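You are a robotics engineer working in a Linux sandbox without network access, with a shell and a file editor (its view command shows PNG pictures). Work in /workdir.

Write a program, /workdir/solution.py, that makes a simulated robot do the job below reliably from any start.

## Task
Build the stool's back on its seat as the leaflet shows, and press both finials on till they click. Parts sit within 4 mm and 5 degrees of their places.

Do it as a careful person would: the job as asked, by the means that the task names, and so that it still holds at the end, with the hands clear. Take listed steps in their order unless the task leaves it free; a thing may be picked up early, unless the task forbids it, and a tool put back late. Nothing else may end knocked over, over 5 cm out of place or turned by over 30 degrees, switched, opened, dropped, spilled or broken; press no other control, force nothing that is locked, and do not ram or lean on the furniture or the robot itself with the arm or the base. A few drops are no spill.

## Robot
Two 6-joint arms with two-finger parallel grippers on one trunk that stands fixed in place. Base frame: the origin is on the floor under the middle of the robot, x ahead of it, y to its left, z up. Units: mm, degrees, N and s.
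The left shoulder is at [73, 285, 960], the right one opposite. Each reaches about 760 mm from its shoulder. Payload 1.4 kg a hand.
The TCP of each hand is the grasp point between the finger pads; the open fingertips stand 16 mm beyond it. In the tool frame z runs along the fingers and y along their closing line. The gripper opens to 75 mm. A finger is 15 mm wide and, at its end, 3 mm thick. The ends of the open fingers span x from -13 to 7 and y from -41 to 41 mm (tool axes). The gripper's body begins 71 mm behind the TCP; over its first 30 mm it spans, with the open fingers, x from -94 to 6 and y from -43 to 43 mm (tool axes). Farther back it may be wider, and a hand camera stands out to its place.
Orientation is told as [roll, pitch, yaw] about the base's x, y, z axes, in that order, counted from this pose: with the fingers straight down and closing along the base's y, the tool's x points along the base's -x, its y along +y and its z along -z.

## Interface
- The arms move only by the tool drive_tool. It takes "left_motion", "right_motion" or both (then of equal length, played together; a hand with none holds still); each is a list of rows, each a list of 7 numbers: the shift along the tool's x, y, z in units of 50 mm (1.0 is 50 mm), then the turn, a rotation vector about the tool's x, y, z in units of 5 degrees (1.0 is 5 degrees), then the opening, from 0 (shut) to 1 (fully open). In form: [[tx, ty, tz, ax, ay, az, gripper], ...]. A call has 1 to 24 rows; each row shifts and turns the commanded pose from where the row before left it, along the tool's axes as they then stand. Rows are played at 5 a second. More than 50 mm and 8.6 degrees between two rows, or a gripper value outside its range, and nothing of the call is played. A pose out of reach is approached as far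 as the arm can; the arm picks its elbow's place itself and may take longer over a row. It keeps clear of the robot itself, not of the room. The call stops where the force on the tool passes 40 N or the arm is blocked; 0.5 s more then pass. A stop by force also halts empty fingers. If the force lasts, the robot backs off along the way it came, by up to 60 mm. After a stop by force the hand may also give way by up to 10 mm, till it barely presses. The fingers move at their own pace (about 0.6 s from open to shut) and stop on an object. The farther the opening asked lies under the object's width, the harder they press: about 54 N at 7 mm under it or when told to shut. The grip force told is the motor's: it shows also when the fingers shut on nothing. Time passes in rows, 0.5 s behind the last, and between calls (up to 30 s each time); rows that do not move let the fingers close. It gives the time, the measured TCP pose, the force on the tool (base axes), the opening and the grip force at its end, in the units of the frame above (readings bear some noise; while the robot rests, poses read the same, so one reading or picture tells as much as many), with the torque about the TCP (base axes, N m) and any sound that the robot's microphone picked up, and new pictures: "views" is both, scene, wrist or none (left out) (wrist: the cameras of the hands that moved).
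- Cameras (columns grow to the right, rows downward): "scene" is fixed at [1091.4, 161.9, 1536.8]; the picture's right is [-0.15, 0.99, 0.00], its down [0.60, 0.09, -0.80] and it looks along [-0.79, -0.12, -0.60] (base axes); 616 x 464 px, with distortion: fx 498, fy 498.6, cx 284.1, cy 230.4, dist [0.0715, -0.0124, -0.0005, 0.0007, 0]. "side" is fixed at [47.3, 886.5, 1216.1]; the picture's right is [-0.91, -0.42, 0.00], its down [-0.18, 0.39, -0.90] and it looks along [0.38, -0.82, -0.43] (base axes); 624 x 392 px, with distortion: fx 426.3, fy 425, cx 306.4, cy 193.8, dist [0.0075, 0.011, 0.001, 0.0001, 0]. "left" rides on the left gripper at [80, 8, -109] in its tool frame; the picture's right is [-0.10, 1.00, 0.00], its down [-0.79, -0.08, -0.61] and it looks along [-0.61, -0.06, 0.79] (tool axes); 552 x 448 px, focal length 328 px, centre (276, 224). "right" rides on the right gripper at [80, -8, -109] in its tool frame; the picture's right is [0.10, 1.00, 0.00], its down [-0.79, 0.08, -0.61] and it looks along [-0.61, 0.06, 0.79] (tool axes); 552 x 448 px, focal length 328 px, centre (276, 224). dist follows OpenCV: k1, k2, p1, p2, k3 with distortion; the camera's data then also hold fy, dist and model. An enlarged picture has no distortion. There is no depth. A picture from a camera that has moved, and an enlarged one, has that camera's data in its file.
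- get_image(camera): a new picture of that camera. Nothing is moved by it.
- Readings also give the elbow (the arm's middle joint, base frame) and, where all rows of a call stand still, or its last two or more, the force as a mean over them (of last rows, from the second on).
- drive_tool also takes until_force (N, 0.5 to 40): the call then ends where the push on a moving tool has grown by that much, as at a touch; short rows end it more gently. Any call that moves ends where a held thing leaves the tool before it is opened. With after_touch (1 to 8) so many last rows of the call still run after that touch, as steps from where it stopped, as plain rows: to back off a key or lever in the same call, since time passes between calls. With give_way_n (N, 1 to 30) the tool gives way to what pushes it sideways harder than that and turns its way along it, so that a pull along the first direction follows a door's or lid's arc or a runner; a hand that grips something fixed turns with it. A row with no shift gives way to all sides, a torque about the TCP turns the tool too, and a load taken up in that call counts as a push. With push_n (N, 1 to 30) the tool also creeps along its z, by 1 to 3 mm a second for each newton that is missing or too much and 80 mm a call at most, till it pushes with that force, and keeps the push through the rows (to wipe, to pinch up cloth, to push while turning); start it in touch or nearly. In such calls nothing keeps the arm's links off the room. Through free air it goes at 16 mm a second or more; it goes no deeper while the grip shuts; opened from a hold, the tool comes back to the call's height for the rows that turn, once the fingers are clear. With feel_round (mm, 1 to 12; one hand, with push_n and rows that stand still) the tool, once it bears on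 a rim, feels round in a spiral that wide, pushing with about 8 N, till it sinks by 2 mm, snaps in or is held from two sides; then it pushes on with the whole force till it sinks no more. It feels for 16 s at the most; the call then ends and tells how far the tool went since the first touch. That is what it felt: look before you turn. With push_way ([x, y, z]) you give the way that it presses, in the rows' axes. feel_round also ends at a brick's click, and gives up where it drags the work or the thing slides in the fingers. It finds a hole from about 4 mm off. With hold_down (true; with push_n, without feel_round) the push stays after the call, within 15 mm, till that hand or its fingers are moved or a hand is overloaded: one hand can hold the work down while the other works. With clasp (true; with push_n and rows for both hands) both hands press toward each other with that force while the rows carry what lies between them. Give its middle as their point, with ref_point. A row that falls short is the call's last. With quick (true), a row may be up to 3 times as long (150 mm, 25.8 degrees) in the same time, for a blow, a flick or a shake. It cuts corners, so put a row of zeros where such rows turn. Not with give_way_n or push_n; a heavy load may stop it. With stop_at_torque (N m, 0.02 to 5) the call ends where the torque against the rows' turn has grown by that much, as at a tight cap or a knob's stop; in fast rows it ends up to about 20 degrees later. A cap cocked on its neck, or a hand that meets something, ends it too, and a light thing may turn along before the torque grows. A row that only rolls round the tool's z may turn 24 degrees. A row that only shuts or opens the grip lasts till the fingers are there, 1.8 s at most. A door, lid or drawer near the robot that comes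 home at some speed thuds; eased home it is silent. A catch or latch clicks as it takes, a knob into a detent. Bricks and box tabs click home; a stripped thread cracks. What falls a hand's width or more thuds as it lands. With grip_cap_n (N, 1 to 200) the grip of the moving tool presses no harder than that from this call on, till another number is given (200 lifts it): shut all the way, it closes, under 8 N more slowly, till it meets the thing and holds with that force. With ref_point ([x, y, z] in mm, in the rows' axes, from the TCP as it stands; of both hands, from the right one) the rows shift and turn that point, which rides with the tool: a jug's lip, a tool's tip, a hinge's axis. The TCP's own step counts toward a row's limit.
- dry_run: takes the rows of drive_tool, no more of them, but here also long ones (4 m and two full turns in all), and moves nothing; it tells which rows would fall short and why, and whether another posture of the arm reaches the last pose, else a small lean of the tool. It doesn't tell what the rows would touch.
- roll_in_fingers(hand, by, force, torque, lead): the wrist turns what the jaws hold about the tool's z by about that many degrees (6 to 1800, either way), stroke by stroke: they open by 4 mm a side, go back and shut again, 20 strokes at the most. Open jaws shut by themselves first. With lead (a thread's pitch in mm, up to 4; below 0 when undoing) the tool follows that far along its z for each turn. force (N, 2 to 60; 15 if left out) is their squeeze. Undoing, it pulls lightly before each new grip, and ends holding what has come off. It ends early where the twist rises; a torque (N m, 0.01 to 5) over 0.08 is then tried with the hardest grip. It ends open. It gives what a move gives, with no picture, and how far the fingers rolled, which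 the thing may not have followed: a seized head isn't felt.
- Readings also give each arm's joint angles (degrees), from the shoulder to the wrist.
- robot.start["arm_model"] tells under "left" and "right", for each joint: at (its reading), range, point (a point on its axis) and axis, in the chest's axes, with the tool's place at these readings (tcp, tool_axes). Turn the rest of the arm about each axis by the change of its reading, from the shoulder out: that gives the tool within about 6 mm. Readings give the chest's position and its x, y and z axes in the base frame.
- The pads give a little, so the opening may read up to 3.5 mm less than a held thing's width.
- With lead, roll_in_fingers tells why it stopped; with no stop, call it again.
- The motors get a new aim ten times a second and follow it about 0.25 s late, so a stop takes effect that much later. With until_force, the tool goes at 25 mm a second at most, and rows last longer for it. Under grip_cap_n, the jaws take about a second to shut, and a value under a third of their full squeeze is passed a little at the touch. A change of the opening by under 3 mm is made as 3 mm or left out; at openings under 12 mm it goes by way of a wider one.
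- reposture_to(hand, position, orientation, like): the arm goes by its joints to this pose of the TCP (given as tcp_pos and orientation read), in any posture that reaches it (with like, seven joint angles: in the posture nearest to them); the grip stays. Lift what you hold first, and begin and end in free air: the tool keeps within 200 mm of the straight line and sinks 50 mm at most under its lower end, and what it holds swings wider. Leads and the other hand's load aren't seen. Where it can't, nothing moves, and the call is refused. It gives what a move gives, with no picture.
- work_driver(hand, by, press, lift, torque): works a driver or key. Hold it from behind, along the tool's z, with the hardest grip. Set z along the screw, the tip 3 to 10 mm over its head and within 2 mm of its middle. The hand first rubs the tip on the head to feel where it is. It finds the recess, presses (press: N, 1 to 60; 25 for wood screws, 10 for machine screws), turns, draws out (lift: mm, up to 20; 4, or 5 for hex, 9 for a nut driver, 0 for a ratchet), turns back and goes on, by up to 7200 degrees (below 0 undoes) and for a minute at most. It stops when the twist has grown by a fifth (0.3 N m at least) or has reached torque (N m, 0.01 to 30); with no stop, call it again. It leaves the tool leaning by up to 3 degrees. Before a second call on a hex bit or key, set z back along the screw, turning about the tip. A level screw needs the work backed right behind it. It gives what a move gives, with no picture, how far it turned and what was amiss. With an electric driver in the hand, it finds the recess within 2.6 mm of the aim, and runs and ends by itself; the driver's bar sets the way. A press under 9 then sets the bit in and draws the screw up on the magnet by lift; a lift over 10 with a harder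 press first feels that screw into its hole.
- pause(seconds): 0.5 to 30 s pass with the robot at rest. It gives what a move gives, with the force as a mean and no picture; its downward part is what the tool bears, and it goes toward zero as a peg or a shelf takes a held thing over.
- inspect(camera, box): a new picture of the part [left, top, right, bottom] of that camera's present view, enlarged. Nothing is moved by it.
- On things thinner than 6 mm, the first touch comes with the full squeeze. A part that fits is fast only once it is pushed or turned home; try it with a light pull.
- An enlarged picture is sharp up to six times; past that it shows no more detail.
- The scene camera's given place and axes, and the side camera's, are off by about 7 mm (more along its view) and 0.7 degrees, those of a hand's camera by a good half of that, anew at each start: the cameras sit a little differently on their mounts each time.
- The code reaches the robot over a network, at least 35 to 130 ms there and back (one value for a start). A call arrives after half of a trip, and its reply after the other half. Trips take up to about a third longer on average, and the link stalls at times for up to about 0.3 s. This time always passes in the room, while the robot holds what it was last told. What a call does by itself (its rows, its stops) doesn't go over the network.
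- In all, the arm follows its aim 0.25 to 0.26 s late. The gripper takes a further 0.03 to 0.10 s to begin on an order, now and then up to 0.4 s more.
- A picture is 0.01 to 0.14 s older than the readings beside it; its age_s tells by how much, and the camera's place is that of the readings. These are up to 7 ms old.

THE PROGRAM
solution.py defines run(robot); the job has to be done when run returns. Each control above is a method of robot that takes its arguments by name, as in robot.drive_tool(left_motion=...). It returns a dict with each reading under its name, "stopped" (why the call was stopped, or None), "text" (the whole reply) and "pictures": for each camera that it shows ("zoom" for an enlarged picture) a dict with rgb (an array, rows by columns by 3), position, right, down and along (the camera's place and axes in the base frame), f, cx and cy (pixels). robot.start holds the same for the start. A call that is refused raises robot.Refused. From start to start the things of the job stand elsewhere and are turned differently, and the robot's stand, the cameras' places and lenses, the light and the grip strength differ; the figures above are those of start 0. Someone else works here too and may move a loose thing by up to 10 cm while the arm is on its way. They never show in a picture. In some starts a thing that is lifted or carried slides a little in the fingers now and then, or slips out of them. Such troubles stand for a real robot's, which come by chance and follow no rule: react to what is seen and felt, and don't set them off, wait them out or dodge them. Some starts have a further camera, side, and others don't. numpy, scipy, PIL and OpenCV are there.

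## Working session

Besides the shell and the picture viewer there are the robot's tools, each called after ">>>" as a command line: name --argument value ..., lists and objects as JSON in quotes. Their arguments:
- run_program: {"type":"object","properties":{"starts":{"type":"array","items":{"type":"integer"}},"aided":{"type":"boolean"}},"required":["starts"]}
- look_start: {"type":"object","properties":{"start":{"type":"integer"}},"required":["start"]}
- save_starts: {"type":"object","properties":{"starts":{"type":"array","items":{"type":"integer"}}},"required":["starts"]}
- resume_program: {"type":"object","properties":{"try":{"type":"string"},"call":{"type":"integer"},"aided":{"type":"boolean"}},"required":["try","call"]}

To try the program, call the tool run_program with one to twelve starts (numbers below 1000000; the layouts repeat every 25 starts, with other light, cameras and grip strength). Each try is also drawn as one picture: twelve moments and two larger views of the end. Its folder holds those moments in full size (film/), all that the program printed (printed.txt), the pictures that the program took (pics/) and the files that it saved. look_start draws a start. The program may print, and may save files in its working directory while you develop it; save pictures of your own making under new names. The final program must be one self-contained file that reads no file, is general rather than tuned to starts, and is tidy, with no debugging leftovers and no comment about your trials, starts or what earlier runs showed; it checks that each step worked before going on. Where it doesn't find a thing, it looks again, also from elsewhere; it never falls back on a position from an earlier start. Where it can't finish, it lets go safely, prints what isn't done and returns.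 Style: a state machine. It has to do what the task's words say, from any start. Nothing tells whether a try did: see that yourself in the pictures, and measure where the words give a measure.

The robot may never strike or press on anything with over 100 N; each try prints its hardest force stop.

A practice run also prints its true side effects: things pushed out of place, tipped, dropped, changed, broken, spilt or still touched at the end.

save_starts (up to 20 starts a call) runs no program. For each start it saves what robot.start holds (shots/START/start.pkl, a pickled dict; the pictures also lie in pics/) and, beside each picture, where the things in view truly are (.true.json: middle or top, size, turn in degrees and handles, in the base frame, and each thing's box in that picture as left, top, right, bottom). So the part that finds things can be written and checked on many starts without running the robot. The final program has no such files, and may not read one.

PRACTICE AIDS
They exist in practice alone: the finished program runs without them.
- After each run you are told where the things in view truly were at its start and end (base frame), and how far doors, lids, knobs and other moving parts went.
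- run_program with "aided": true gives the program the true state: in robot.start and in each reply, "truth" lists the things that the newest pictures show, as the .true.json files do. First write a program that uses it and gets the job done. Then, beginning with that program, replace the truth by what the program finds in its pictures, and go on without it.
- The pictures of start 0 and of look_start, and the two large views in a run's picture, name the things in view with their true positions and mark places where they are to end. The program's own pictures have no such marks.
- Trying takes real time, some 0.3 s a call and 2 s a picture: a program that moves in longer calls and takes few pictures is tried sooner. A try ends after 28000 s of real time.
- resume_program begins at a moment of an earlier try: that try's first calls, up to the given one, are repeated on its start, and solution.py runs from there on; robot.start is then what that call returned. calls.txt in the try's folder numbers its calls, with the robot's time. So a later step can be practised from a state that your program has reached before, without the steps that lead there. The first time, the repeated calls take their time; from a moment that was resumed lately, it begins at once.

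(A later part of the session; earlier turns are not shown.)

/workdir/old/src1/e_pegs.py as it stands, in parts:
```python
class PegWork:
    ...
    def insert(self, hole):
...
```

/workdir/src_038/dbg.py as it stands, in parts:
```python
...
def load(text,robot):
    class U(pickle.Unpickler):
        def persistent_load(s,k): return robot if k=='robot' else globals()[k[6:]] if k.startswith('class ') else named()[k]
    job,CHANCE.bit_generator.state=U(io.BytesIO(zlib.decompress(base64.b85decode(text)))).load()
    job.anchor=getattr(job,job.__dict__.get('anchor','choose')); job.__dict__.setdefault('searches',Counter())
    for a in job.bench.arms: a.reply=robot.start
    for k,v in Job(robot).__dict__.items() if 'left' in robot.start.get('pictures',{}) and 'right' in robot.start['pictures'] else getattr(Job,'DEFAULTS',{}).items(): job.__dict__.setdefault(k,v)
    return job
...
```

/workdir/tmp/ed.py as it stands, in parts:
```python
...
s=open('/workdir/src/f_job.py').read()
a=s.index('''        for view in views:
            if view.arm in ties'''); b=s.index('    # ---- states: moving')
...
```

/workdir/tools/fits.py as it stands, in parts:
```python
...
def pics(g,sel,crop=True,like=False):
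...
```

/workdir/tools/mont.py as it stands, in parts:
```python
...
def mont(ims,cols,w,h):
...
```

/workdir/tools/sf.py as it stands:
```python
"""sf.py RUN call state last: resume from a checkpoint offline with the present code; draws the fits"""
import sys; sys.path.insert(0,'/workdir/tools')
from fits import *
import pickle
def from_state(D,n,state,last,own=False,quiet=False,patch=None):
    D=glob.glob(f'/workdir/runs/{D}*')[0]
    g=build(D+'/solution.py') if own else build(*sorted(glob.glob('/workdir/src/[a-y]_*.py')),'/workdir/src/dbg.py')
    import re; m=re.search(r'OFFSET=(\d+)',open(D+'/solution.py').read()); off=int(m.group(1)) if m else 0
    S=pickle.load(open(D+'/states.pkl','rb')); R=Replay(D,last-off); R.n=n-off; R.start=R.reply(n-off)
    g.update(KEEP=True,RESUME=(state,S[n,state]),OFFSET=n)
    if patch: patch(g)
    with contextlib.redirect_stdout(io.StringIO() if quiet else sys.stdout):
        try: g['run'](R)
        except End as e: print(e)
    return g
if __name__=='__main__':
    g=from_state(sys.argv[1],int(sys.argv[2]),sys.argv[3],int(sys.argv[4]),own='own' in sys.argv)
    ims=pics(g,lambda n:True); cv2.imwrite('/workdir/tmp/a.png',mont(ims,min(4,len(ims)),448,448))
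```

```bash
cd /workdir; grep -B4 "rail is not seen" runs/039_start520/trace.txt | cut -c1-170; grep -A8 "rail is not seen" runs/039_start520/trace.txt | tail -9 | cut -c1-170;  grep -B4 -A4 "finial is not seen" runs/039_start503/trace.txt | cut -c1-170; cat tmp/r5_?.txt; ls -la tmp/cuts*
```

```text
   fit rail #309 ll [ 65.5 368.  -28.4] moved [-1.2 -1.4 -1.3] lean 1.0@-131 yaw 159.3 q 0.87
   fit rail #309 ll [ 65.3 368.5 -30.4] moved [ 0.   0.8 -1.4] lean 1.2@-113 yaw 159.1 q 0.85
TAKE #309 t=643 left rail no. 9 at [-17.6 399.  -13. ] cost 9 tilt 45 head -265 -> rail
   fit rail #312 l [ 64.7 371.4 -31.3] moved [-0.8  3.  -2. ] lean 1.0@-100 yaw 159.5 q 0.43
the rail is not seen in front of the hand
--
LOOK #313 t=651 
   fit rail #319 ll [ 66.2 367.5 -29.2] moved [ 0.7 -0.7 -0.6] lean 1.5@-121 yaw 159.3 q 0.94
TAKE #319 t=661 left rail no. 9 at [-16.9 398.4 -13.7] cost 19 tilt 35 head -250 -> rail
   fit rail #322 l [ 62.6 369.6 -32. ] moved [-3.3  3.1 -2.3] lean 0.8@-112 yaw 158.8 q 0.43
the rail is not seen in front of the hand
--
   fit rail #329 ll [ 65.  368.9 -29.6] moved [-1.2  1.2 -0.2] lean 1.8@-115 yaw 159.4 q 0.80
   fit rail #329 ll [ 65.5 369.9 -33.6] moved [ 0.7  0.2 -1.8] lean 2.8@-82 yaw 159.7 q 0.80
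TAKE #329 t=678 left rail no. 9 at [-18.1 399.6 -13.8] cost 21 tilt 46 head -265 -> rail
   fit rail #332 l [ 66.4 373.5 -33.2] moved [ 1.4  4.8 -3.9] lean 0.4@-160 yaw 159.6 q 0.55
the rail is not seen in front of the hand
the rail is not seen in front of the hand
RECOVER #332 t=684 
LOOK #333 t=686 
   fit rail #339 ll [ 65.8 368.3 -30.4] moved [ 0.9 -0.4 -0.5] lean 1.6@-108 yaw 159.3 q 0.90
TAKE #339 t=694 left rail no. 9 at [-17.3 399.2 -14.4] cost 27 tilt 46 head 69 -> (array([-20., 335., -12.]), 0)
   fit rail #342 l [ 67.3 372.  -30.5] moved [ 0.9  1.9 -0.2] lean 1.5@-110 yaw 160.6 q 0.57
   approach left 2 miss [ 1.5 -0.4  0.8] bias [-0.2  0.1 -0.1  0.  -0.   0.2]
   grip 200 w 30.4 F [-2.9 -2.   2.5]
SET_DOWN #347 t=714 
   fit finial #415 r [-130.5 -255.9  -28. ] moved [1.1 1.4 0. ] lean 0.0@0 yaw -0.7 q 0.68
   fit finial #415 r [-127.1 -260.7  -28. ] moved [ 1.1 -1.   0. ] lean 0.0@0 yaw 3.5 q 0.73
TAKE #415 t=871 right finial no. 11 at [-123.  -258.1  -13. ] cost 25 tilt -18 head -25 -> (array([-92.,  35.,  22.]), 0)
   fit finial #418 r [-142.6 -248.9  -17.2] moved [0. 0. 0.] lean 79.0@-25 yaw -25.2 q 0.00
the finial is not seen in front of the hand
RECOVER #418 t=894 
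LOOK #419 t=896 
   fit finial #425 r [-145.6 -272.3  -28. ] moved [0. 0. 0.] lean 0.0@0 yaw 0.0 q 0.00
   fit finial #425 r [-122.5 -284.7  -28. ] moved [0. 0. 0.] lean 0.0@0 yaw 0.0 q 0.00
--
   fit finial #433 r [-201.7 -185.8  -17.2] moved [1.7 1.5 0. ] lean 79.0@-35 yaw -35.4 q 0.63
   fit finial #433 r [-201.3 -187.8  -17.2] moved [-0.5  0.4  0. ] lean 79.0@-33 yaw -33.1 q 0.67
TAKE #433 t=933 right finial no. 11 at [-183.3 -200.   -13. ] cost 25 tilt -33 head -35 -> (array([-92., -35.,  22.]), 0)
   fit finial #436 r [-204.  -185.6  -17.8] moved [-3.1  1.9 -0.6] lean 79.0@-35 yaw -35.3 q 0.49
the finial is not seen in front of the hand
RECOVER #436 t=960 
LOOK #437 t=961 
   fit finial #443 r [-170.  -199.   -17.2] moved [0.4 1.  0. ] lean 79.0@155 yaw 155.6 q 0.88
   fit finial #443 r [-171.1 -199.4  -17.2] moved [1.9 1.1 0. ] lean 79.0@157 yaw 157.2 q 0.72
-rw-r--r-- 1 agent agent 61180235 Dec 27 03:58 tmp/cuts0.pkl
-rw-r--r-- 1 agent agent 60257988 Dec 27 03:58 tmp/cuts1.pkl
```

```bash
cd /workdir; rm -f tmp/a.png; cat > tmp/r6.py <<'E'
import sys,time; sys.path.insert(0,'/workdir/tools')
from sf import *
ims=[]
for run,n,st,last in(('039_start520',309,'take',312),('039_start520',329,'take',332),('039_start503',433,'take',436)):
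    def patch(g): g['STOP_AT']=lambda s,name: s.bench.robot.n>n
    g=from_state(run,n,st,last,patch=patch,quiet=True,own=True)
    ims+=pics(g,lambda n:True)+pics(g,lambda n:True,like=True)
def patch(g): g['STOP_AT']=lambda s,name: s.bench.robot.n>425
import pickle; n=max(k for k,s in pickle.load(open('runs/039_start503/states.pkl','rb')) if s=='look' and k<433)
g=from_state('039_start503',n,'look',433,quiet=True,own=True); g['FITS']=g['FITS'][:2]; ims+=pics(g,lambda n:True)
cv2.imwrite('/workdir/tmp/a.png',mont(ims,4,448,448))
E
python tmp/r6.py; sleep 20; cat tmp/r5_?.txt
```

```text
114
123
```

View /workdir/tmp/a.png

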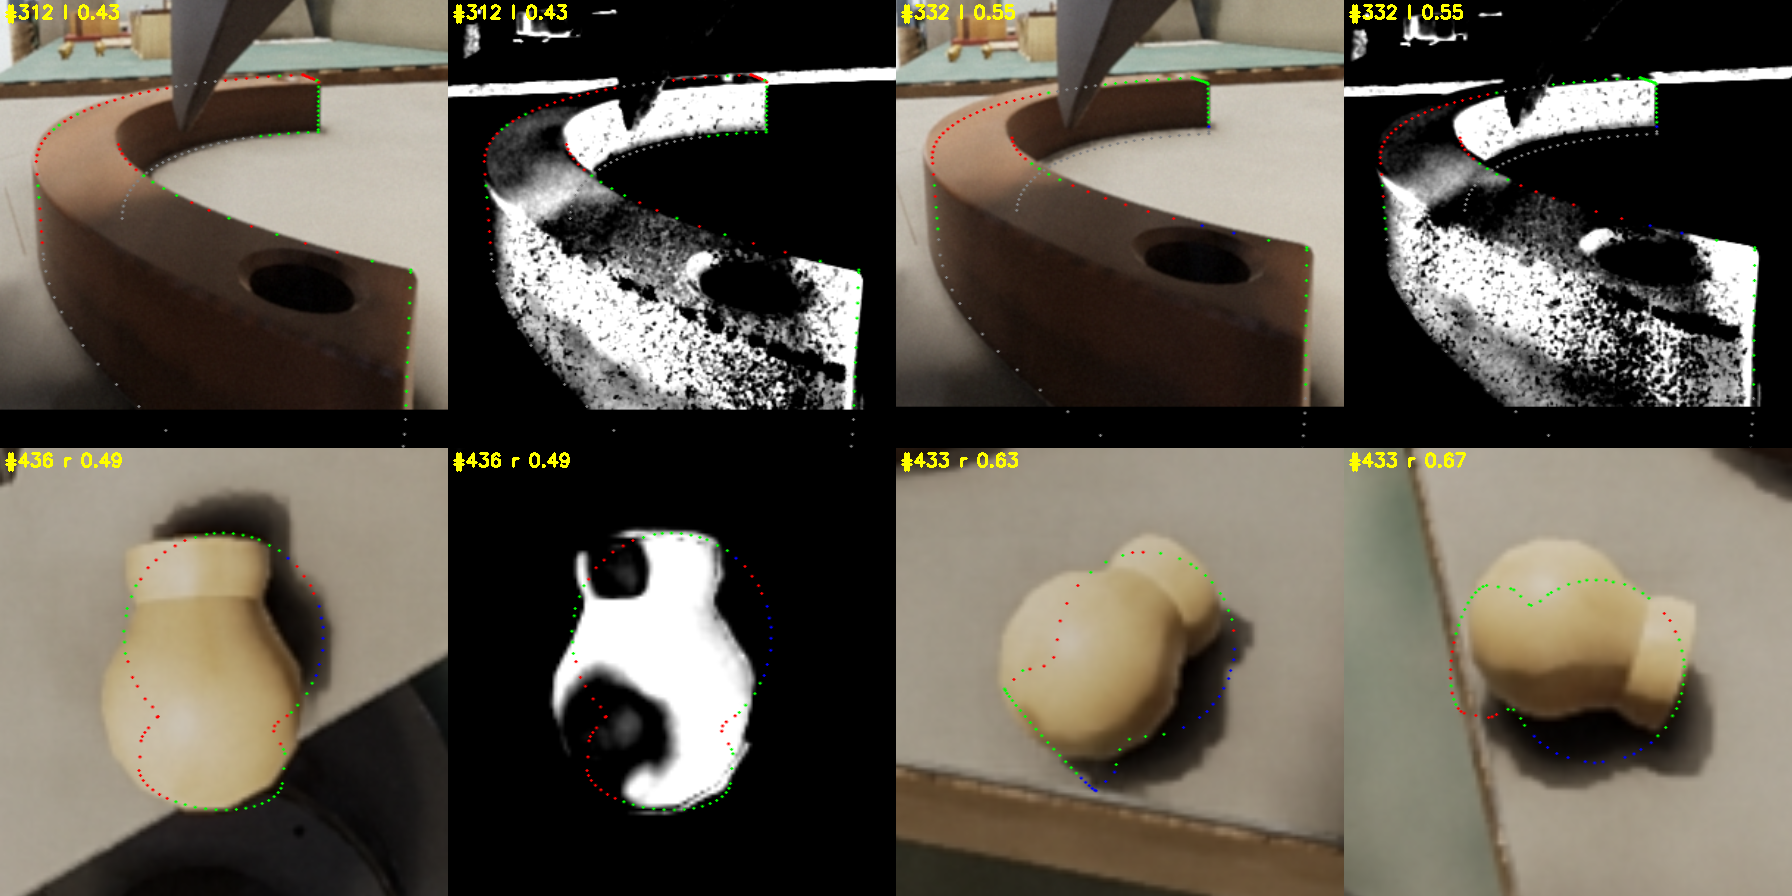

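```bash
cd /workdir; wc -l src/*.py; cat src/a_arm.py
```

```text
   582 src/a_arm.py
   273 src/b_see.py
   423 src/c_parts.py
   161 src/d_bench.py
   134 src/dbg.py
   153 src/e_plan.py
   493 src/f_job.py
  2219 total
"""Builds the stool's back: six spindles, two posts, the rail and two finials.

Places are in the seat's frame (mm, degrees): the origin is the middle of the arc of holes, on the
seat's top, and x points to the arc's crown. The holes also serve as the pattern on which each arm
learns how far its readings are off. Parts are found by fitting their outlines to the pictures of
the two hand cameras.
"""

from collections import Counter
from contextlib import suppress
from functools import lru_cache
from itertools import product

import cv2
import numpy as np
from scipy.spatial.distance import cdist
from scipy.spatial.transform import Rotation


class Trouble(Exception):
    """A step did not work; the state machine decides what follows."""


# ---------------------------------------------------------------------------------------- geometry

UP = np.array([0.0, 0.0, 1.0])
CHANCE = np.random.default_rng(1)


def norm(vectors):
    return np.linalg.norm(vectors, axis=-1)


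def unit(vectors):
    return vectors / (norm(vectors)[..., None] + 1e-12)


def heading(degrees):
    angle = np.radians(degrees)
    return np.stack([np.cos(angle), np.sin(angle), 0 * angle], -1)


def bearing(vectors):
    return np.degrees(np.arctan2(vectors[..., 1], vectors[..., 0]))


def ring(height, radius, angles=range(0, 360, 20)):
    return height * UP + radius * heading(angles)


def wrap(degrees):
    return (degrees + 180) % 360 - 180


def frame(origin=(0, 0, 0), turn=(0, 0, 0), axes=None):
    """4 x 4 poses from origins and either rotation vectors or axes (columns)."""
    if axes is None:
        turn = np.asarray(turn, float)
        axes = Rotation.from_rotvec(np.radians(turn.reshape(-1, 3))).as_matrix().reshape(turn.shape + (3,))
    origin = np.asarray(origin, float)
    pose = np.zeros(np.broadcast_shapes(origin.shape[:-1], axes.shape[:-2]) + (4, 4))
    pose[..., :3, :3], pose[..., :3, 3], pose[..., 3, 3] = axes, origin, 1
    return pose


def place(pose):
    return pose[..., :3, 3]


def turn_of(pose):
    return Rotation.from_matrix(pose[..., :3, :3]).as_rotvec(degrees=True)


def inverse(pose):
    return np.linalg.inv(pose)


def apply(pose, points):
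    return points @ np.swapaxes(pose[..., :3, :3], -1, -2) + place(pose)[..., None, :]


def at(pose, point):
    return pose[..., :3, :3] @ np.asarray(point, float) + place(pose)


def lean(pose):
    return np.degrees(np.arccos(np.clip(pose[..., 2, 2], -1, 1)))


def spun(yaw):
    return frame(turn=np.multiply.outer(yaw, UP))


def hand_pose(point, yaw, tilt):
    """The fingers point down, raised by tilt toward the heading yaw."""
    return frame(point) @ spun(yaw) @ frame(turn=np.multiply.outer(180 - np.asarray(tilt), [0, 1, 0]))


def moved_balls(pose, balls):
    """Balls are rows of x, y, z and radius."""
    centres = apply(pose, balls[:, :3])
    return np.concatenate([centres, np.broadcast_to(balls[:, 3:], centres.shape[:-1] + (1,))], -1)


# -------------------------------------------------------------------------------------------- arms

JOINT_LOW = np.array([-148.0, -88, 17, -88, 2, -118])
JOINT_HIGH = np.array([173.0, 118, 175, 88, 178, 118])
FRICTION = np.array([0.22, 1.25, 0.65, 0.75, 0.55, 0.55])  # how far a sliding joint trails its aim
LEAST_SLIDE = np.array([0.55, 0.8, 0.8, 0.8, 0.9, 0.9])   # a way that surely takes up a joint's play
STIFFNESS = np.array([24.0, 24, 24, 3, 3, 3])              # N mm for a degree, a degree
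FULL_OPENING, FULL_GRIP = 75.0, 200
BACK_OFF = 50.0                                            # how far from a grasp the hand takes its last look
TABLE = -28.0
FINGERTIP = np.array([6.0, 0.0, 15.5])                    # the corner that the hand's camera sees
SHOULDERS = {"left": np.array([60.0, 300, 960]), "right": np.array([60.0, -300, 960])}
PLINTH = np.array([[-200.0, -500, 812], [168, 500, 915]])  # the slab that both arms stand on
FIRST_LOOK = np.array([430.0, 50, 770])                   # the middle of the bench, in the base frame

# An arm's errors: joint zeros, its place, the camera's shift and turn, sag and play of the joints.
ZERO, SHIFT, LENS_SHIFT, LENS_TURN, SAG, PLAY = (slice(*ends) for ends in
                                                 [(0, 6), (6, 9), (9, 12), (12, 15), (15, 18), (18, 24)])
ERROR_SPREAD = np.r_[[2.0] * 6, [18.0] * 3, [4.0] * 3, [0.45] * 3, 0.6, 0.6, 0.3, [0.08] * 6]
VIEW_SPREAD = np.r_[[0.08] * 6, [0.4] * 3, np.zeros(15)]  # what changes from picture to picture
USUAL_PLAY = -np.array([0.1, 0.05, 0.0, 0.05, 0.1, 0.1])

FINGER_SHAPE = np.array([  # x, z and thickness, in the tool's frame
    [3, 13, 4], [-3, 13, 4], [-9, 7, 4], [3, 2, 5], [-15, -3, 5], [2, -12, 7], [-10, -15, 7], [-24, -17, 7],
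    [0, -28, 12], [-18, -32, 12], [-35, -32, 11], [-2, -45, 17], [-25, -50, 17], [-50, -50, 15],
    [-4, -61, 21], [-30, -62, 21], [-55, -62, 21], [-78, -63, 18]], float)
PALM_BALLS = np.array([[x, y, -87, 18] for x in (-78, -44, -10) for y in (-30, 0, 30)]
                      + [[-44, 0, -125, 32], [-44, 0, -160, 36]], float)
GUARD = np.repeat([12.0, 3.0], [2 * len(FINGER_SHAPE) + len(PALM_BALLS), 3])  # hand and camera, from the plinth
LINK_RADII = np.array([45.0, 45, 45, 42, 42, 42, 45, 36, 38])


def hand_balls(opening, lens=(80, 0, -109)):
    """The hand and its camera as balls in the tool's frame; the two fingers come first, row by row."""
    x, z, thickness = np.repeat(FINGER_SHAPE, 2, 0).T
    y = (opening + thickness) / 2 * np.tile([1, -1], len(FINGER_SHAPE))
    camera = np.add(lens, [3, 0, -4])
    stalk = [np.r_[camera + share * (np.array([-14, 0, -140]) - camera), 7] for share in (0.3, 0.55)]
    return np.vstack([np.c_[x, y, z, thickness / 2], PALM_BALLS, np.r_[camera, 17], *stalk])


def chain(side, joints):
    """The tool's pose and points along the arm, measured from the arm's foot."""
    q = np.moveaxis(np.radians(joints), -1, 0)[..., None]
    out = heading(joints[..., 0] * side)
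    across = np.cross(UP, out)

    def pitched(angle):
        return np.sin(angle) * out + np.cos(angle) * UP

    shoulder, forearm = 20 * out, pitched(q[1] + q[2])
    elbow = shoulder + 264 * pitched(q[1])
    wrist = elbow + 245 * forearm + 60 * pitched(q[1] + q[2] - np.pi / 2)
    pitch = q[1] + q[2] + q[3]
    under = pitched(pitch + np.pi / 2)
    z = np.sin(q[4]) * pitched(pitch) + side * np.cos(q[4]) * across
    x = np.cos(q[5]) * under + side * np.sin(q[5]) * np.cross(z, under)
    knuckle = wrist + 74 * pitched(pitch)
    links = [(shoulder + 2 * elbow) / 3, elbow, *(wrist - way * forearm for way in (190, 142, 95, 47, 0)),
             knuckle - 45 * under, knuckle - 72 * under]
    return frame(knuckle + 166.3 * z + 44 * x, axes=np.stack([x, np.cross(z, x), z], -1)), links


def unchain(side, pose):
    """Joint angles for poses measured from the arm's foot; NaN where they are out of reach."""
    x, z = pose[..., :3, 0], pose[..., :3, 2]
    knuckle = place(pose) - 166.3 * z - 44 * x
    out = heading(bearing(knuckle))
    pitch = np.arctan2((z * out).sum(-1), z[..., 2]) % (2 * np.pi)
    reach = (knuckle * out).sum(-1) - 20 - 74 * np.sin(pitch)
    rise = knuckle[..., 2] - 74 * np.cos(pitch)
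    forearm = np.hypot(245, 60)
    with np.errstate(invalid="ignore"):
        bend = np.arccos((reach ** 2 + rise ** 2 - 264 ** 2 - forearm ** 2) / (2 * 264 * forearm))
    lift = np.arctan2(reach, rise) - np.arctan2(forearm * np.sin(bend), 264 + forearm * np.cos(bend))
    elbow = bend + np.arctan2(60, 245)
    under = np.cos(pitch)[..., None] * out - np.sin(pitch)[..., None] * UP
    swivel = np.arccos(np.clip(side * (z * np.cross(UP, out)).sum(-1), -1, 1))
    roll = np.arctan2((x * np.cross(z, under)).sum(-1), (x * under).sum(-1))
    swing = np.radians(bearing(out))
    return np.degrees(np.stack([swing * side, lift, elbow, pitch - lift - elbow, swivel, roll * side], -1))


def room(joints):
    """Degrees left to the nearest joint limit; negative where the pose is out of reach."""
    return np.nan_to_num(np.minimum(joints - JOINT_LOW, JOINT_HIGH - joints).min(-1), nan=-99)


def weight_on(joints):
    """The share of their greatest load that the three pitching joints bear."""
    levers = np.sin(np.radians(np.cumsum(joints[..., 1:4], -1)))
    return levers @ np.array([[0.46, 0, 0], [0.4, 0.75, 0], [0.14, 0.25, 1]])


def read_pose(reply, name):
    axes = Rotation.from_euler("xyz", reply[name + "_orientation"], degrees=True).as_matrix()
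    return frame(reply[name + "_tcp_pos"], axes=axes * [-1, 1, -1])


def picture_pose(picture):
    axes = np.array([picture["right"], picture["down"], picture["along"]]).T
    return frame(picture["position"], axes=Rotation.from_matrix(axes).as_matrix())


class Arm:
    """One arm: what it reads, how far that is off, and its motions, which are planned in joint angles."""

    def __init__(self, robot, name):
        self.robot, self.name = robot, name
        self.side = 1 if name == "right" else -1
        self.mount = inverse(read_pose(robot.start, name)) @ picture_pose(robot.start["pictures"][name])
        self.expected = np.zeros(len(ERROR_SPREAD))
        self.expected[SHIFT], self.expected[PLAY] = SHOULDERS[name] - FIRST_LOOK, USUAL_PLAY
        self.spread = ERROR_SPREAD.copy()
        self.error, self.doubt = self.expected.copy(), np.diag(self.spread ** 2)
        self.sightings, self.white, self.learnt = [], np.ones(3), False
        self.play, self.bias = np.zeros(6), np.zeros(6)
        self.load, self.weight = np.zeros((0, 4)), 0.0  # what the hand holds, as balls, and in newtons
        self.ahead = np.zeros((0, 6))                   # postures soon to be taken
        self.joints, self.heard, self.touching = None, "", False
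        self.shunned = []                               # poses at which a grasp has failed
        self.read(robot.start)
        self.aim, self.opening = self.joints, min(self.width, FULL_OPENING)

    def read(self, reply):
        joints = self.joints_at(read_pose(reply, self.name))
        if np.isnan(joints).any():
            joints = np.delete(np.array(reply[self.name + "_joint angles"], float), 2)
        if self.joints is not None:
            self.play = np.clip(self.play + (joints - self.joints) / 0.15, -1, 1)
        self.joints, self.width, self.reply = joints, reply[self.name + "_width"], reply
        self.heard += str(reply.get("heard") or "")

    def joints_at(self, reading):
        return unchain(self.side, frame(-SHOULDERS[self.name]) @ reading)

    def true_joints(self, joints, play, error):
        sag = np.insert(weight_on(joints) * error[..., SAG], [0, 3, 3], 0, -1)
        return joints + error[..., ZERO] + sag + play * error[..., PLAY]

    def pose_at(self, joints, play=0, error=None):
        """The tool's true pose at these readings."""
        error = self.error if error is None else error
        return frame(error[..., SHIFT]) @ chain(self.side, self.true_joints(joints, play, error))[0]

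    def lens(self, error=None):
        """The camera's true pose on the tool."""
        error = self.error if error is None else error
        return frame(turn=error[..., LENS_TURN]) @ frame(error[..., LENS_SHIFT]) @ self.mount

    @property
    def pose(self):
        return self.pose_at(self.joints, self.play)

    @property
    def foot(self):
        return self.error[SHIFT]

    @property
    def gape(self):
        return max(self.opening, self.width)

    @property
    def empty(self):
        return self.width < 5

    @property
    def strained(self):
        """Whether the force on the tool is more than the joints' friction would explain."""
        return norm(np.array(self.reply[self.name + "_force"])) > 15

    def solve(self, pose):
        """The readings at which the tool truly has this pose."""
        true = unchain(self.side, frame(-self.foot) @ pose)
        first = true - self.error[ZERO]
        return first + true - self.true_joints(first, 0, self.error)

    def line(self, start, end, step=8.0):
        """Joint angles along a straight way between two poses."""
        turn = turn_of(end @ inverse(start))
        count = int(max(norm(place(end) - place(start)) / step, norm(turn) / 3)) + 2
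        shares = np.linspace(0, 1, count)[:, None]
        axes = frame(turn=shares * turn)[:, :3, :3] @ start[:3, :3]
        return self.solve(frame(place(start) + shares * (place(end) - place(start)), axes=axes))

    def balls(self, joints, opening=None, laden=True):
        """The hand (fingers first), what it holds and the arm, as balls."""
        hand = hand_balls(self.gape if opening is None else opening, place(self.lens()))
        hand = np.vstack([hand, self.load]) if laden else hand
        pose, links = chain(self.side, self.true_joints(joints, 0, self.error))
        links = np.insert(np.stack(links, -2), 3, LINK_RADII, -1)
        return np.concatenate([moved_balls(pose, hand), links], -2) + np.r_[self.foot, 0]

    def screen(self):
        """The hand as balls that cover all it hides from a camera."""
        balls = self.balls(self.joints, laden=False)
        balls[:2 * len(FINGER_SHAPE), 3] += 4
        return balls

    def play_rows(self, aims, **options):
        """Sends joint aims, one a row, as the tool's own steps."""
        aims = np.clip(aims, JOINT_LOW + 0.5, JOINT_HIGH - 0.5)
        for first in range(0, len(aims), 24):
            way = np.vstack([self.aim, aims[first:first + 24]])
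            if not self.drive(way, **options):
                return
            was_touching, self.touching = self.touching, "leant on" in self.reply["text"]
            if self.touching and not was_touching:
                self.drive(way[::-1])
                raise Trouble(f"the {self.name} arm has touched something")

    def drive(self, way, **options):
        """One call, from the present aim through further ones; False if it falls short."""
        poses = chain(self.side, way)[0]
        steps = inverse(poses[:-1]) @ poses[1:]
        rows = np.c_[place(steps) / 50, turn_of(steps) / 5, np.full(len(steps), self.opening / FULL_OPENING)]
        self.read(self.robot.drive_tool(**{self.name + "_motion": rows.tolist()}, **options))
        self.aim = way[-1]
        self.check_stop()
        if "out of reach" in self.reply["text"]:
            self.stand()
            return False
        return True

    def check_stop(self):
        if self.reply["stopped"]:
            self.aim = self.joints
            raise Trouble(f"the {self.name} arm was {self.reply['stopped']}")

    def relax(self):
        """Stops pressing on whatever the hand has met."""
        if self.name in (self.reply["stopped"] or ""):
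            self.aim = self.joints
        elif self.strained:
            self.bias = np.zeros(6)
            self.play_rows(self.rows_to(self.joints, 10))

    def stand(self):
        """Makes the measured pose the commanded one; after a row has fallen short, the latter is not known."""
        keys = ("tcp_pos", "orientation", "joint angles")
        position, orientation, joints = (self.reply[f"{self.name}_{key}"] for key in keys)
        self.aim = self.joints
        self.read(self.robot.reposture_to(hand=self.name, position=position, orientation=orientation, like=joints))

    def paced(self, waypoints, speed):
        """Rows that pass the waypoints at up to speed (mm a row), easing in and out."""
        dense = np.vstack([np.linspace(a, b, 12) for a, b in zip(waypoints[:-1], waypoints[1:])])
        poses = chain(self.side, dense)[0]
        steps = inverse(poses[:-1]) @ poses[1:]
        way = np.r_[0, np.cumsum(np.maximum(norm(place(steps)), 5.5 * norm(turn_of(steps))) + 1e-6)]
        count = int(way[-1] / speed) + 3
        paces = np.minimum(1, np.minimum(np.arange(count) + 1, count - np.arange(count)) / 3)
        marks = np.cumsum(paces) / paces.sum() * way[-1]
        return np.stack([np.interp(marks, way, column) for column in dense.T], -1)

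    def rows_to(self, aim, speed):
        return self.paced(np.array([self.aim, aim]), speed)

    def drag(self, way):
        """How far the joints' aims must lie beyond their angles while they go this way."""
        return self.bias + self.bend(self.joints, -self.weight) + FRICTION * np.clip(way / 0.4, -1, 1)

    def sweep(self, waypoints, speed=38):
        """A quick move through free air."""
        ways, self.bias = np.diff(np.vstack([self.joints, waypoints]), axis=0), 0.5 * self.bias
        rows = self.paced(np.vstack([self.aim, waypoints + 0.4 * self.drag(0 * ways) + 0.6 * self.drag(ways)]), speed)
        self.play_rows(rows)
        self.read(self.robot.pause(seconds=1.0))
        self.check_stop()
        miss = inverse(self.pose_at(waypoints[-1])) @ self.pose_at(self.joints)
        if norm(place(miss)) > 35 or norm(turn_of(miss)) > 8:
            self.stand()
            raise Trouble(f"the {self.name} arm has not arrived")

    def glide(self, path, speed=10, **options):
        """A slow move that keeps close to its path, because the joints' friction is allowed for."""
        if room(path).min() < np.clip(room(path[0]) - 0.5, -3, 1):
            raise Trouble(f"the {self.name} arm cannot reach along the way")
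        rows = self.paced(path, speed)
        ahead = np.vstack([rows[1:], rows[-1:]]) - np.vstack([path[:1], rows[:-1]])
        aims = rows + self.drag(ahead * len(rows) * 0.5)
        self.play_rows(np.vstack([self.rows_to(aims[0], 30), aims[1:], aims[-1], aims[-1]]), **options)

    def glide_to(self, pose, speed=10, **options):
        self.glide(self.line(self.pose_at(self.joints), pose), speed, **options)

    def approach(self, pose, back, tolerance, points=((0, 0, 0),), slack=0.0):
        """Comes to a pose from the offset back with all joints sliding; again till the tool's points are in line.

        slack is the share of a miss along that way which does not count.
        """
        goal, start, points = self.solve(pose), self.solve(frame(back) @ pose), np.array(points, float)
        if min(room(goal), room(start)) < 1:
            raise Trouble(f"the {self.name} arm cannot reach the place")
        way = np.where(goal - start > -0.3, 1, -1) * np.maximum(abs(goal - start), LEAST_SLIDE)
        scale = max(1, 0.55 / np.sin(np.radians(goal[2] - 14) / 2))  # a stretched arm needs wider corrections
        for limit in (tolerance, tolerance, 3, 3, 0):
            run_up = goal - way + self.drag(-way)
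            slide = np.linspace(goal - way, goal, 7) + self.drag(way)
            self.play_rows(np.vstack([self.rows_to(run_up, 20), run_up, slide, slide[[-1, -1]]]))
            correction = np.clip(0.5 * (goal - self.joints), -0.6 * scale, 0.6 * scale)
            self.bias = np.clip(self.bias + correction, -2 * scale, 2 * scale)
            misses = apply(self.pose_at(self.joints), points) - apply(pose, points)
            miss = norm(misses - slack * np.outer(misses @ unit(back), unit(back))).max()
            if miss < limit or (self.strained and miss > 3):  # in line, or blocked
                break

    def shift(self, way, speed=10):
        self.glide_to(frame(way) @ self.pose_at(self.joints), speed)

    def leave(self, ways, speed):
        """Moves straight by the first of these ways that is within reach."""
        pose = self.pose_at(self.joints)
        paths = [self.line(pose, frame(way) @ pose) for way in ways]
        self.glide(next((path for path in paths if room(path).min() >= 1), paths[0]), speed)

    def rise(self, height):
        self.leave([height * UP, 0.6 * height * UP, 0.3 * height * UP], 7)

    def back_off(self):
        self.leave([-BACK_OFF * self.pose[:3, 2], -0.6 * BACK_OFF * self.pose[:3, 2], BACK_OFF * UP], 12)

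    def bend(self, joints, force):
        """How far the joints' aims must lie beyond these angles for the hand to push straight down with force."""
        heights = place(self.pose_at(joints + np.vstack([np.zeros(6), 0.1 * np.eye(6)])))[:, 2]
        return -force * (heights[1:] - heights[0]) / 0.1 / STIFFNESS

    def sink(self, pose, force, **options):
        """Lowers the hand to a pose against a drag that grows to force; unforeseen, that would bend it off its line."""
        path = self.line(self.pose_at(self.joints), pose, 3)
        self.glide(path + np.outer(np.linspace(-0.35, 1, len(path)).clip(0), self.bend(path[-1], force)), 5, **options)

    def lean_on(self, rest, force):
        """Pushes down with force on what the hand touches at the joint angles rest."""
        bend = self.bend(rest, force)
        self.play_rows(self.rows_to(rest + bend + self.drag(bend), 6))

    def grip(self, opening, force=FULL_GRIP):
        self.opening = opening
        self.play_rows(np.tile(self.aim, (3, 1)), grip_cap_n=force)


# ------------------------------------------------------------------------------------ free space

def box(low, high, rounding=0.0):
    """An upright box between two corners, with rounded upright edges."""
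    return np.array(low, np.float32), np.array(high, np.float32), rounding


def box_distance(points, boxes, reach=80.0):
    x, y, z = np.ascontiguousarray(points.reshape(-1, 3).T, np.float32)
    least = np.full(len(x), reach, np.float32)
    for low, high, rounding in boxes:
        near = np.flatnonzero((z < high[2] + reach) & (x > low[0] - reach) & (x < high[0] + reach)
                              & (y > low[1] - reach) & (y < high[1] + reach))
        along, across, rise = (np.maximum(low[k] - way[near], way[near] - high[k]) for k, way in enumerate((x, y, z)))
        least[near] = np.minimum(least[near], outside(outside(along + rounding, across + rounding) - rounding, rise))
    return least.reshape(points.shape[:-1])


def outside(a, b):
    """The distance from a corner, given the distances from its two faces."""
    return np.sqrt(np.maximum(a, 0) ** 2 + np.maximum(b, 0) ** 2) + np.minimum(np.maximum(a, b), 0)


def ball_distance(points, groups, reach=80.0):
    flat = points.reshape(-1, 3)
    x, y, z = np.ascontiguousarray(flat.T, np.float32)
    least = np.full(len(flat), reach)
    for balls in groups:
        low, high = (balls[:, :3] - balls[:, 3:]).min(0) - reach, (balls[:, :3] + balls[:, 3:]).max(0) + reach
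        near = np.flatnonzero((x > low[0]) & (x < high[0]) & (y > low[1]) & (y < high[1])
                              & (z > low[2]) & (z < high[2]))
        for some in np.array_split(near, len(near) // 30000 + 1):
            least[some] = np.minimum(least[some], (cdist(flat[some], balls[:, :3]) - balls[:, 3]).min(1))
    return least.reshape(points.shape[:-1])


class Space:
    """What stands in the arms' way, and ways round it."""

    MARGIN = 28.0

    def __init__(self, arms):
        self.arms, self.boxes, self.things = arms, {}, {}

    def supposing(self, things):
        """The same space with other things in it."""
        space = Space(self.arms)
        space.boxes, space.things = self.boxes, things
        return space

    def ground(self, points):
        """The height of the top on which something would lie at each point."""
        heights = np.full(points.shape[:-1], -np.inf)
        for low, high, rounding in self.boxes.values():
            if high[2] <= 0:
                over = box_distance(points * [1, 1, 0] + high * UP, [(low, high, rounding)]) <= 0
                heights = np.where(over, np.maximum(heights, high[2]), heights)
        return heights

    def in_sight(self, eye, points, screens, ignore=()):
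        """Whether nothing lies between the eye and each point; screens are further groups of balls."""
        ways = eye[..., None, :] - points
        marks = np.minimum(np.r_[2, 6, np.arange(11, 130, 5), np.arange(130, 400, 12)], norm(ways)[..., None] - 30)
        samples = points[..., None, :] + marks[..., None] * unit(ways)[..., None, :]
        boxes = [each for name, each in self.boxes.items() if not name.startswith("unseen")]
        things = [balls * [1, 1, 1, 0.8] for name, balls in self.things.items() if name not in ignore]
        return ((box_distance(samples, boxes, 1.0).min(-1) > -1)
                & (ball_distance(samples[..., 2:, :], screens + things, 1.0).min(-1) > 0))

    def gap(self, balls, ignore=()):
        """For each set of balls that lies on a top, its distance from what stands beside it."""
        things = [thing for name, thing in self.things.items() if name not in ignore]
        boxes = [each for name, each in self.boxes.items() if name not in ("table", "unseen left", "unseen right")]
        to_boxes = box_distance(balls[..., :3], boxes)
        to_boxes[self.ground(balls[..., :3]) > TABLE] = np.inf
        return (np.minimum(to_boxes, ball_distance(balls[..., :3], things)) - balls[..., 3]).min(-1)

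    def clearance(self, arm, joints, opening=None, ignore=(), laden=True):
        """For each set of joint angles, the gap between the arm and what is nearest."""
        balls = arm.balls(joints, opening, laden)
        plinth = box(*(arm.foot - SHOULDERS[arm.name] + PLINTH))
        column = box(arm.foot - [62, 62, 70], arm.foot + [62, 62, 70], 62)
        boxes = [plinth, column] + [each for name, each in self.boxes.items() if name not in ignore]
        groups = [other.balls(posture) + [0, 0, 0, 20] for other in self.arms
                  if other is not arm and other.name not in ignore for posture in (other.joints, *other.ahead)]
        groups += [thing for name, thing in self.things.items() if name not in ignore]
        to_boxes = box_distance(balls[..., :3], boxes) - balls[..., 3]
        to_boxes[..., :10] *= 3  # the fingertips may come close to a top
        as_read = frame(arm.foot) @ chain(arm.side, joints)[0] @ inverse(arm.pose_at(joints))
        hand, count = balls[..., :len(GUARD), :], len(GUARD)
        guarded = box_distance(apply(as_read, hand[..., :3]), [plinth]) - hand[..., 3] - GUARD
        to_boxes[..., :count] = np.minimum(to_boxes[..., :count], guarded)  # the robot guards itself by its readings
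        return np.minimum(to_boxes, ball_distance(balls[..., :3], groups) - balls[..., 3]).min(-1)

    def route(self, arm, goal):
        """Waypoints to the goal: straight if that is clear, else the shortest clear detour."""
        ends = np.array([arm.joints, goal])
        poses, end_gaps = arm.pose_at(ends), self.clearance(arm, ends)

        def lack(vias):
            """The share of the wanted gap that is missing, row by row."""
            joints = arm.paced(np.vstack([ends[0], *vias, goal]), 22)
            from_ends = norm(place(arm.pose_at(joints))[:, None] - place(poses))
            need = np.minimum((end_gaps - 3 + 0.15 * from_ends).min(1), self.MARGIN)
            return ((need - self.clearance(arm, joints)) / np.maximum(need, 9)).clip(0)

        def length(vias):
            return (norm(np.diff(np.vstack([ends[0], *vias, goal]), axis=0) * [8, 8, 6, 3, 3, 1.5])).sum()

        detours = [np.zeros((0, 6))]
        for scale in (20, 40, 70, 100, 140, 180, 230):
            for _ in range(20):
                shifts = scale * (CHANCE.normal(size=(2, 3)) * 0.35 + UP * CHANCE.uniform(0, 1.4, (2, 1)))
                shifts += unit(arm.foot - place(poses)) * scale * CHANCE.uniform(-0.3, 1.2, (2, 1))
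                vias = arm.solve(frame(shifts) @ poses)
                vias = vias[(room(vias) > 4) & (CHANCE.random(2) < 0.85)]
                detours += [vias] if len(vias) else []

        def trials():
            """Ever longer detours, then small changes to the best one."""
            yield from sorted(detours, key=length)
            for _ in range(300):
                way, leg = np.vstack([ends[0], best, goal]), CHANCE.integers(len(best) + 1)
                vias = np.insert(best, leg, way[leg:leg + 2].mean(0), 0) if len(best) < 4 else best.copy()
                vias[min(leg, len(vias) - 1)] += CHANCE.normal(size=6) * CHANCE.uniform(1, 14)
                if least.max() > 0.2 and room(vias).min() > 4:
                    yield vias

        best, least = None, np.array([np.inf])
        for vias in trials():
            best, least = min((best, least), (vias, lack(vias)), key=lambda pair: norm(pair[1]))
            if not least.any():
                break
        if least.max() > 0.4:
            raise Trouble(f"the {arm.name} arm finds no clear way")
        return np.vstack([best, goal])
```

```bash
cd /workdir; cat src/e_plan.py
```

```text
# ---------------------------------------------------------------------------------------- planning

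SPARE = 26.0      # how much wider than a part the fingers open
LIFT = 45.0


class Goal:
    """A place in the finished back.

    Its part first meets the others at entry above it; the points marks must be in line by then. The mates
    are shapes that stand in place before it, each with the doubt about its pose.
    """

    def __init__(self, name, part, origin, entry, tolerance=1.2, marks=((0, 0, 0),), mates=(), hole=None):
        self.name, self.part, self.pose, self.hole = name, part, frame(origin), hole
        self.entry, self.tolerance, self.marks, self.mates = entry, tolerance, np.array(marks, float), mates

    def holds(self, pose):
        """Whether a part with this pose sits in this place."""
        misses = apply(pose, self.marks) - apply(self.pose, self.marks)
        return norm(misses[:, :2]).max() < 9 and -8 < misses[:, 2].mean() < 3.8 and lean(pose) < 4.5


POST_HOLES = {"left": 7, "right": 0}
PEG_GOALS = [Goal(f"spindle {hole}", SPINDLE, HOLES[hole] - 20 * UP, 20, hole=hole) for hole in range(6, 0, -1)]
PEG_GOALS += [Goal(f"{side} post", POST, HOLES[hole] - 20 * UP, 20, hole=hole) for side, hole in POST_HOLES.items()]
ALL_PEGS = joined(PEG_GOALS)
RAIL_GOAL = Goal("rail", RAIL, 130 * UP, 44, 2.2, HOLES[[0, 7]], [(ALL_PEGS, [2, 2, 1.5, 0.25, 0.25, 0.4])])
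FINIAL_GOALS = [Goal(f"{side} finial", FINIAL, HOLES[hole] + 162 * UP, 12,
                     mates=[(ALL_PEGS, [2, 2, 0.8, 0.25, 0.25, 0.4]),
                            (joined([Goal("pin", PIN, HOLES[hole] + 160 * UP, 0)]), [1.5, 1.5, 0.5, 0, 0, 0])])
                for side, hole in POST_HOLES.items()]
GOALS = [*PEG_GOALS, RAIL_GOAL, *FINIAL_GOALS]
BUILT_BACK = {goal.name: moved_balls(goal.pose, goal.part.balls) for goal in GOALS if goal.part is not FINIAL}


class Piece:
    """One of the parts on the bench, where it was last seen."""

    def __init__(self, name, part, pose):
        self.name, self.part, self.pose = name, part, pose
        self.fresh = False     # whether it has been seen closely since the last move
        self.guessed = False   # whether only a search has shown it so far
        self.surveyed = False  # whether its pose stems from the views of the whole rack
        self.draws = 0         # how often it has been drawn nearer

    @property
    def racked(self):
        return self.part in (SPINDLE, POST) and lean(self.pose) < 35 and norm(place(self.pose)) > 170


class Move:
    """One carry: an arm takes a piece with the hand at a pose and brings it to a stop or, with none, to the goal."""

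    def __init__(self, cost, piece, goal, arm, hand, grasp, stop):
        self.cost, self.piece, self.goal, self.arm, self.stop = cost, piece, goal, arm, stop
        self.hand, self.grasp, self.failures = hand, grasp, 0
        self.ties = {}  # for each arm, how its last view of the goal had to be corrected


class Planner:
    """Chooses arms and grasps, and stops at which a part is put down and taken anew."""

    STOP_COST = 14.0

    def __init__(self, space):
        self.space = space

    def rate(self, arm, piece, poses, grasps, rise=LIFT):
        """For each pose of the piece and each grasp, the cost (infinite if it cannot be done) and the hand's pose."""
        twins = [piece.part.twins(pose, (0, -12, 12) if len(poses) == 1 else (0,)) for pose in poses]
        hands = np.concatenate(twins)[:, None] @ grasps
        able = (abs(hands[..., 2, 1]) < 0.35) & (hands[..., 2, 2] < 0.1)
        level = hands[able]
        joints = arm.solve(np.array([level, frame(rise * UP) @ level, level @ frame([0, 0, -BACK_OFF])]))
        rooms, gaps = room(joints).min(0), np.full(able.sum(), -99.0)
        gaps[rooms > 4] = self.space.clearance(arm, joints[:, rooms > 4], piece.part.width + SPARE,
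                                               ignore=[piece.name, "left", "right"], laden=False).min(0)
        strain = ((joints[0, :, 4] - 90) / 40) ** 2 + ((20 - rooms).clip(0) / 6) ** 2 + ((14 - gaps).clip(0) / 4) ** 2
        strain += norm(place(level) - arm.foot) / 200 + 40 * (gaps < 2)
        for pose in arm.shunned:
            alike = (level[:, :3, :3] * pose[:3, :3]).sum((1, 2)) > 1 + 2 * np.cos(np.radians(22))
            strain += 10 * alike * (norm(place(level) - place(pose)) < 35)
        costs = np.full(able.shape, np.inf)
        costs[able] = np.where(gaps > -6, strain + (level[:, 2, 1] / 0.2) ** 2, np.inf)
        ends = np.cumsum([len(each) for each in twins])
        best = np.array([first + costs[first:last].argmin(0) for first, last in zip(np.r_[0, ends], ends)])
        return costs[best, np.arange(len(grasps))], hands[best, np.arange(len(grasps))]

    def stops(self, piece, lying):
        """Free places to lay the piece down so, and their costs: the rail beside the seat, the others on it."""
        part = piece.part
        if part is RAIL:
            side = np.sign(at(piece.pose, part.middle)[1])
            x, y, yaws = combinations([-20, 15, 50], [335 * side, 375 * side], range(0, 360, 15))
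        elif part is FINIAL:
            x, y, yaws = combinations([-92, -55], [-100, -35, 35, 100], range(0, 360, 20))
        else:
            x, y, yaws = combinations([-40], [-55, 0, 55], range(0, 360, 20))
        poses = frame(np.c_[x, y, 0 * x + TABLE * (part is RAIL)]) @ spun(yaws) @ lying
        if part is FINIAL:
            poses = np.vstack([poses, frame(np.c_[x, y, 0 * x][yaws == 0])])
        gaps = self.space.gap(moved_balls(poses, part.balls), [piece.name])
        costs = ((45 - gaps).clip(0) / 15) ** 2
        if part is FINIAL:  # standing, it is best well clear of the back; lying, it may roll over the edge
            costs += np.where(lean(poses) < 35, (place(poses)[:, 0] + 100) / 25, (norm(place(poses)) - 70) / 15)
        return poses[gaps > 18], costs[gaps > 18]

    def best_move(self, piece, goal, with_stops):
        """The first move of the cheapest way to the goal; its cost is infinite where there is none."""
        part, arms, tables = piece.part, self.space.arms, []
        later = Planner(self.space.supposing(self.space.things | BUILT_BACK)) if part is FINIAL else self
        stops, stop_costs = later.stops(piece, part.lying) if with_stops else (np.zeros((0, 4, 4)), np.zeros(0))
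        for arm in arms:
            first, hands = self.rate(arm, piece, [piece.pose], part.grasps)
            last = later.rate(arm, piece, [goal.pose], part.grasps, goal.entry + 25)[0] + part.last_grasp_costs
            worth_trying = np.union1d(*(np.argsort(costs[0] + part.grasp_costs)[:30] for costs in (first, last)))
            if part.turned:
                worth_trying = np.union1d(worth_trying, np.flatnonzero(part.grasp_costs < 2.5))
            between = np.full((len(stops), len(part.grasps)), np.inf)
            if len(stops):
                between[:, worth_trying] = later.rate(arm, piece, stops, part.grasps[worth_trying])[0]
            taking = np.vstack([first, between]) + part.grasp_costs
            if part is FINIAL:  # it goes on its pin only after standing upright, which leaves no doubt about its axis
                taking[np.ix_(lean(np.array([piece.pose, *stops])) > 35, np.isfinite(part.last_grasp_costs))] = np.inf
            tables.append((taking, np.vstack([between, last]), hands[0]))
        to_go = np.r_[np.full(len(stops), np.inf), 0]
        for _ in range(3):
            onward = [(taking[1:] + (putting + to_go[:, None]).min(0)).min(1) for taking, putting, _ in tables]
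            to_go[:-1] = np.min(onward, 0) + stop_costs + self.STOP_COST
        totals = np.array([taking[0] + putting + to_go[:, None] for taking, putting, _ in tables])
        which, stop, grasp = np.unravel_index(totals.argmin(), totals.shape)
        hand = tables[which][2][grasp]
        return Move(totals.min(), piece, goal, arms[which], hand, part.grasps[grasp], [*stops, None][stop])

    def plan(self, pieces, goals):
        """The best next move for any of these pieces and goals, or None."""
        for with_stops, limit in ((False, 24), (True, np.inf)):
            moves = [self.best_move(piece, goal, with_stops) for piece in pieces for goal in goals]
            move = min(moves, key=lambda move: move.cost)
            if move.cost < limit:
                return move
        return None

    def ease(self, piece):
        return min((self.rate(arm, piece, [piece.pose], piece.part.grasps)[0] + piece.part.grasp_costs).min()
                   for arm in self.space.arms)

    def gets_shut_in(self, piece):
        """Whether the piece is easier to take now than with the rack empty and the back built."""
        return self.ease(piece) + 1.5 < Planner(self.space.supposing(BUILT_BACK)).ease(piece)
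```

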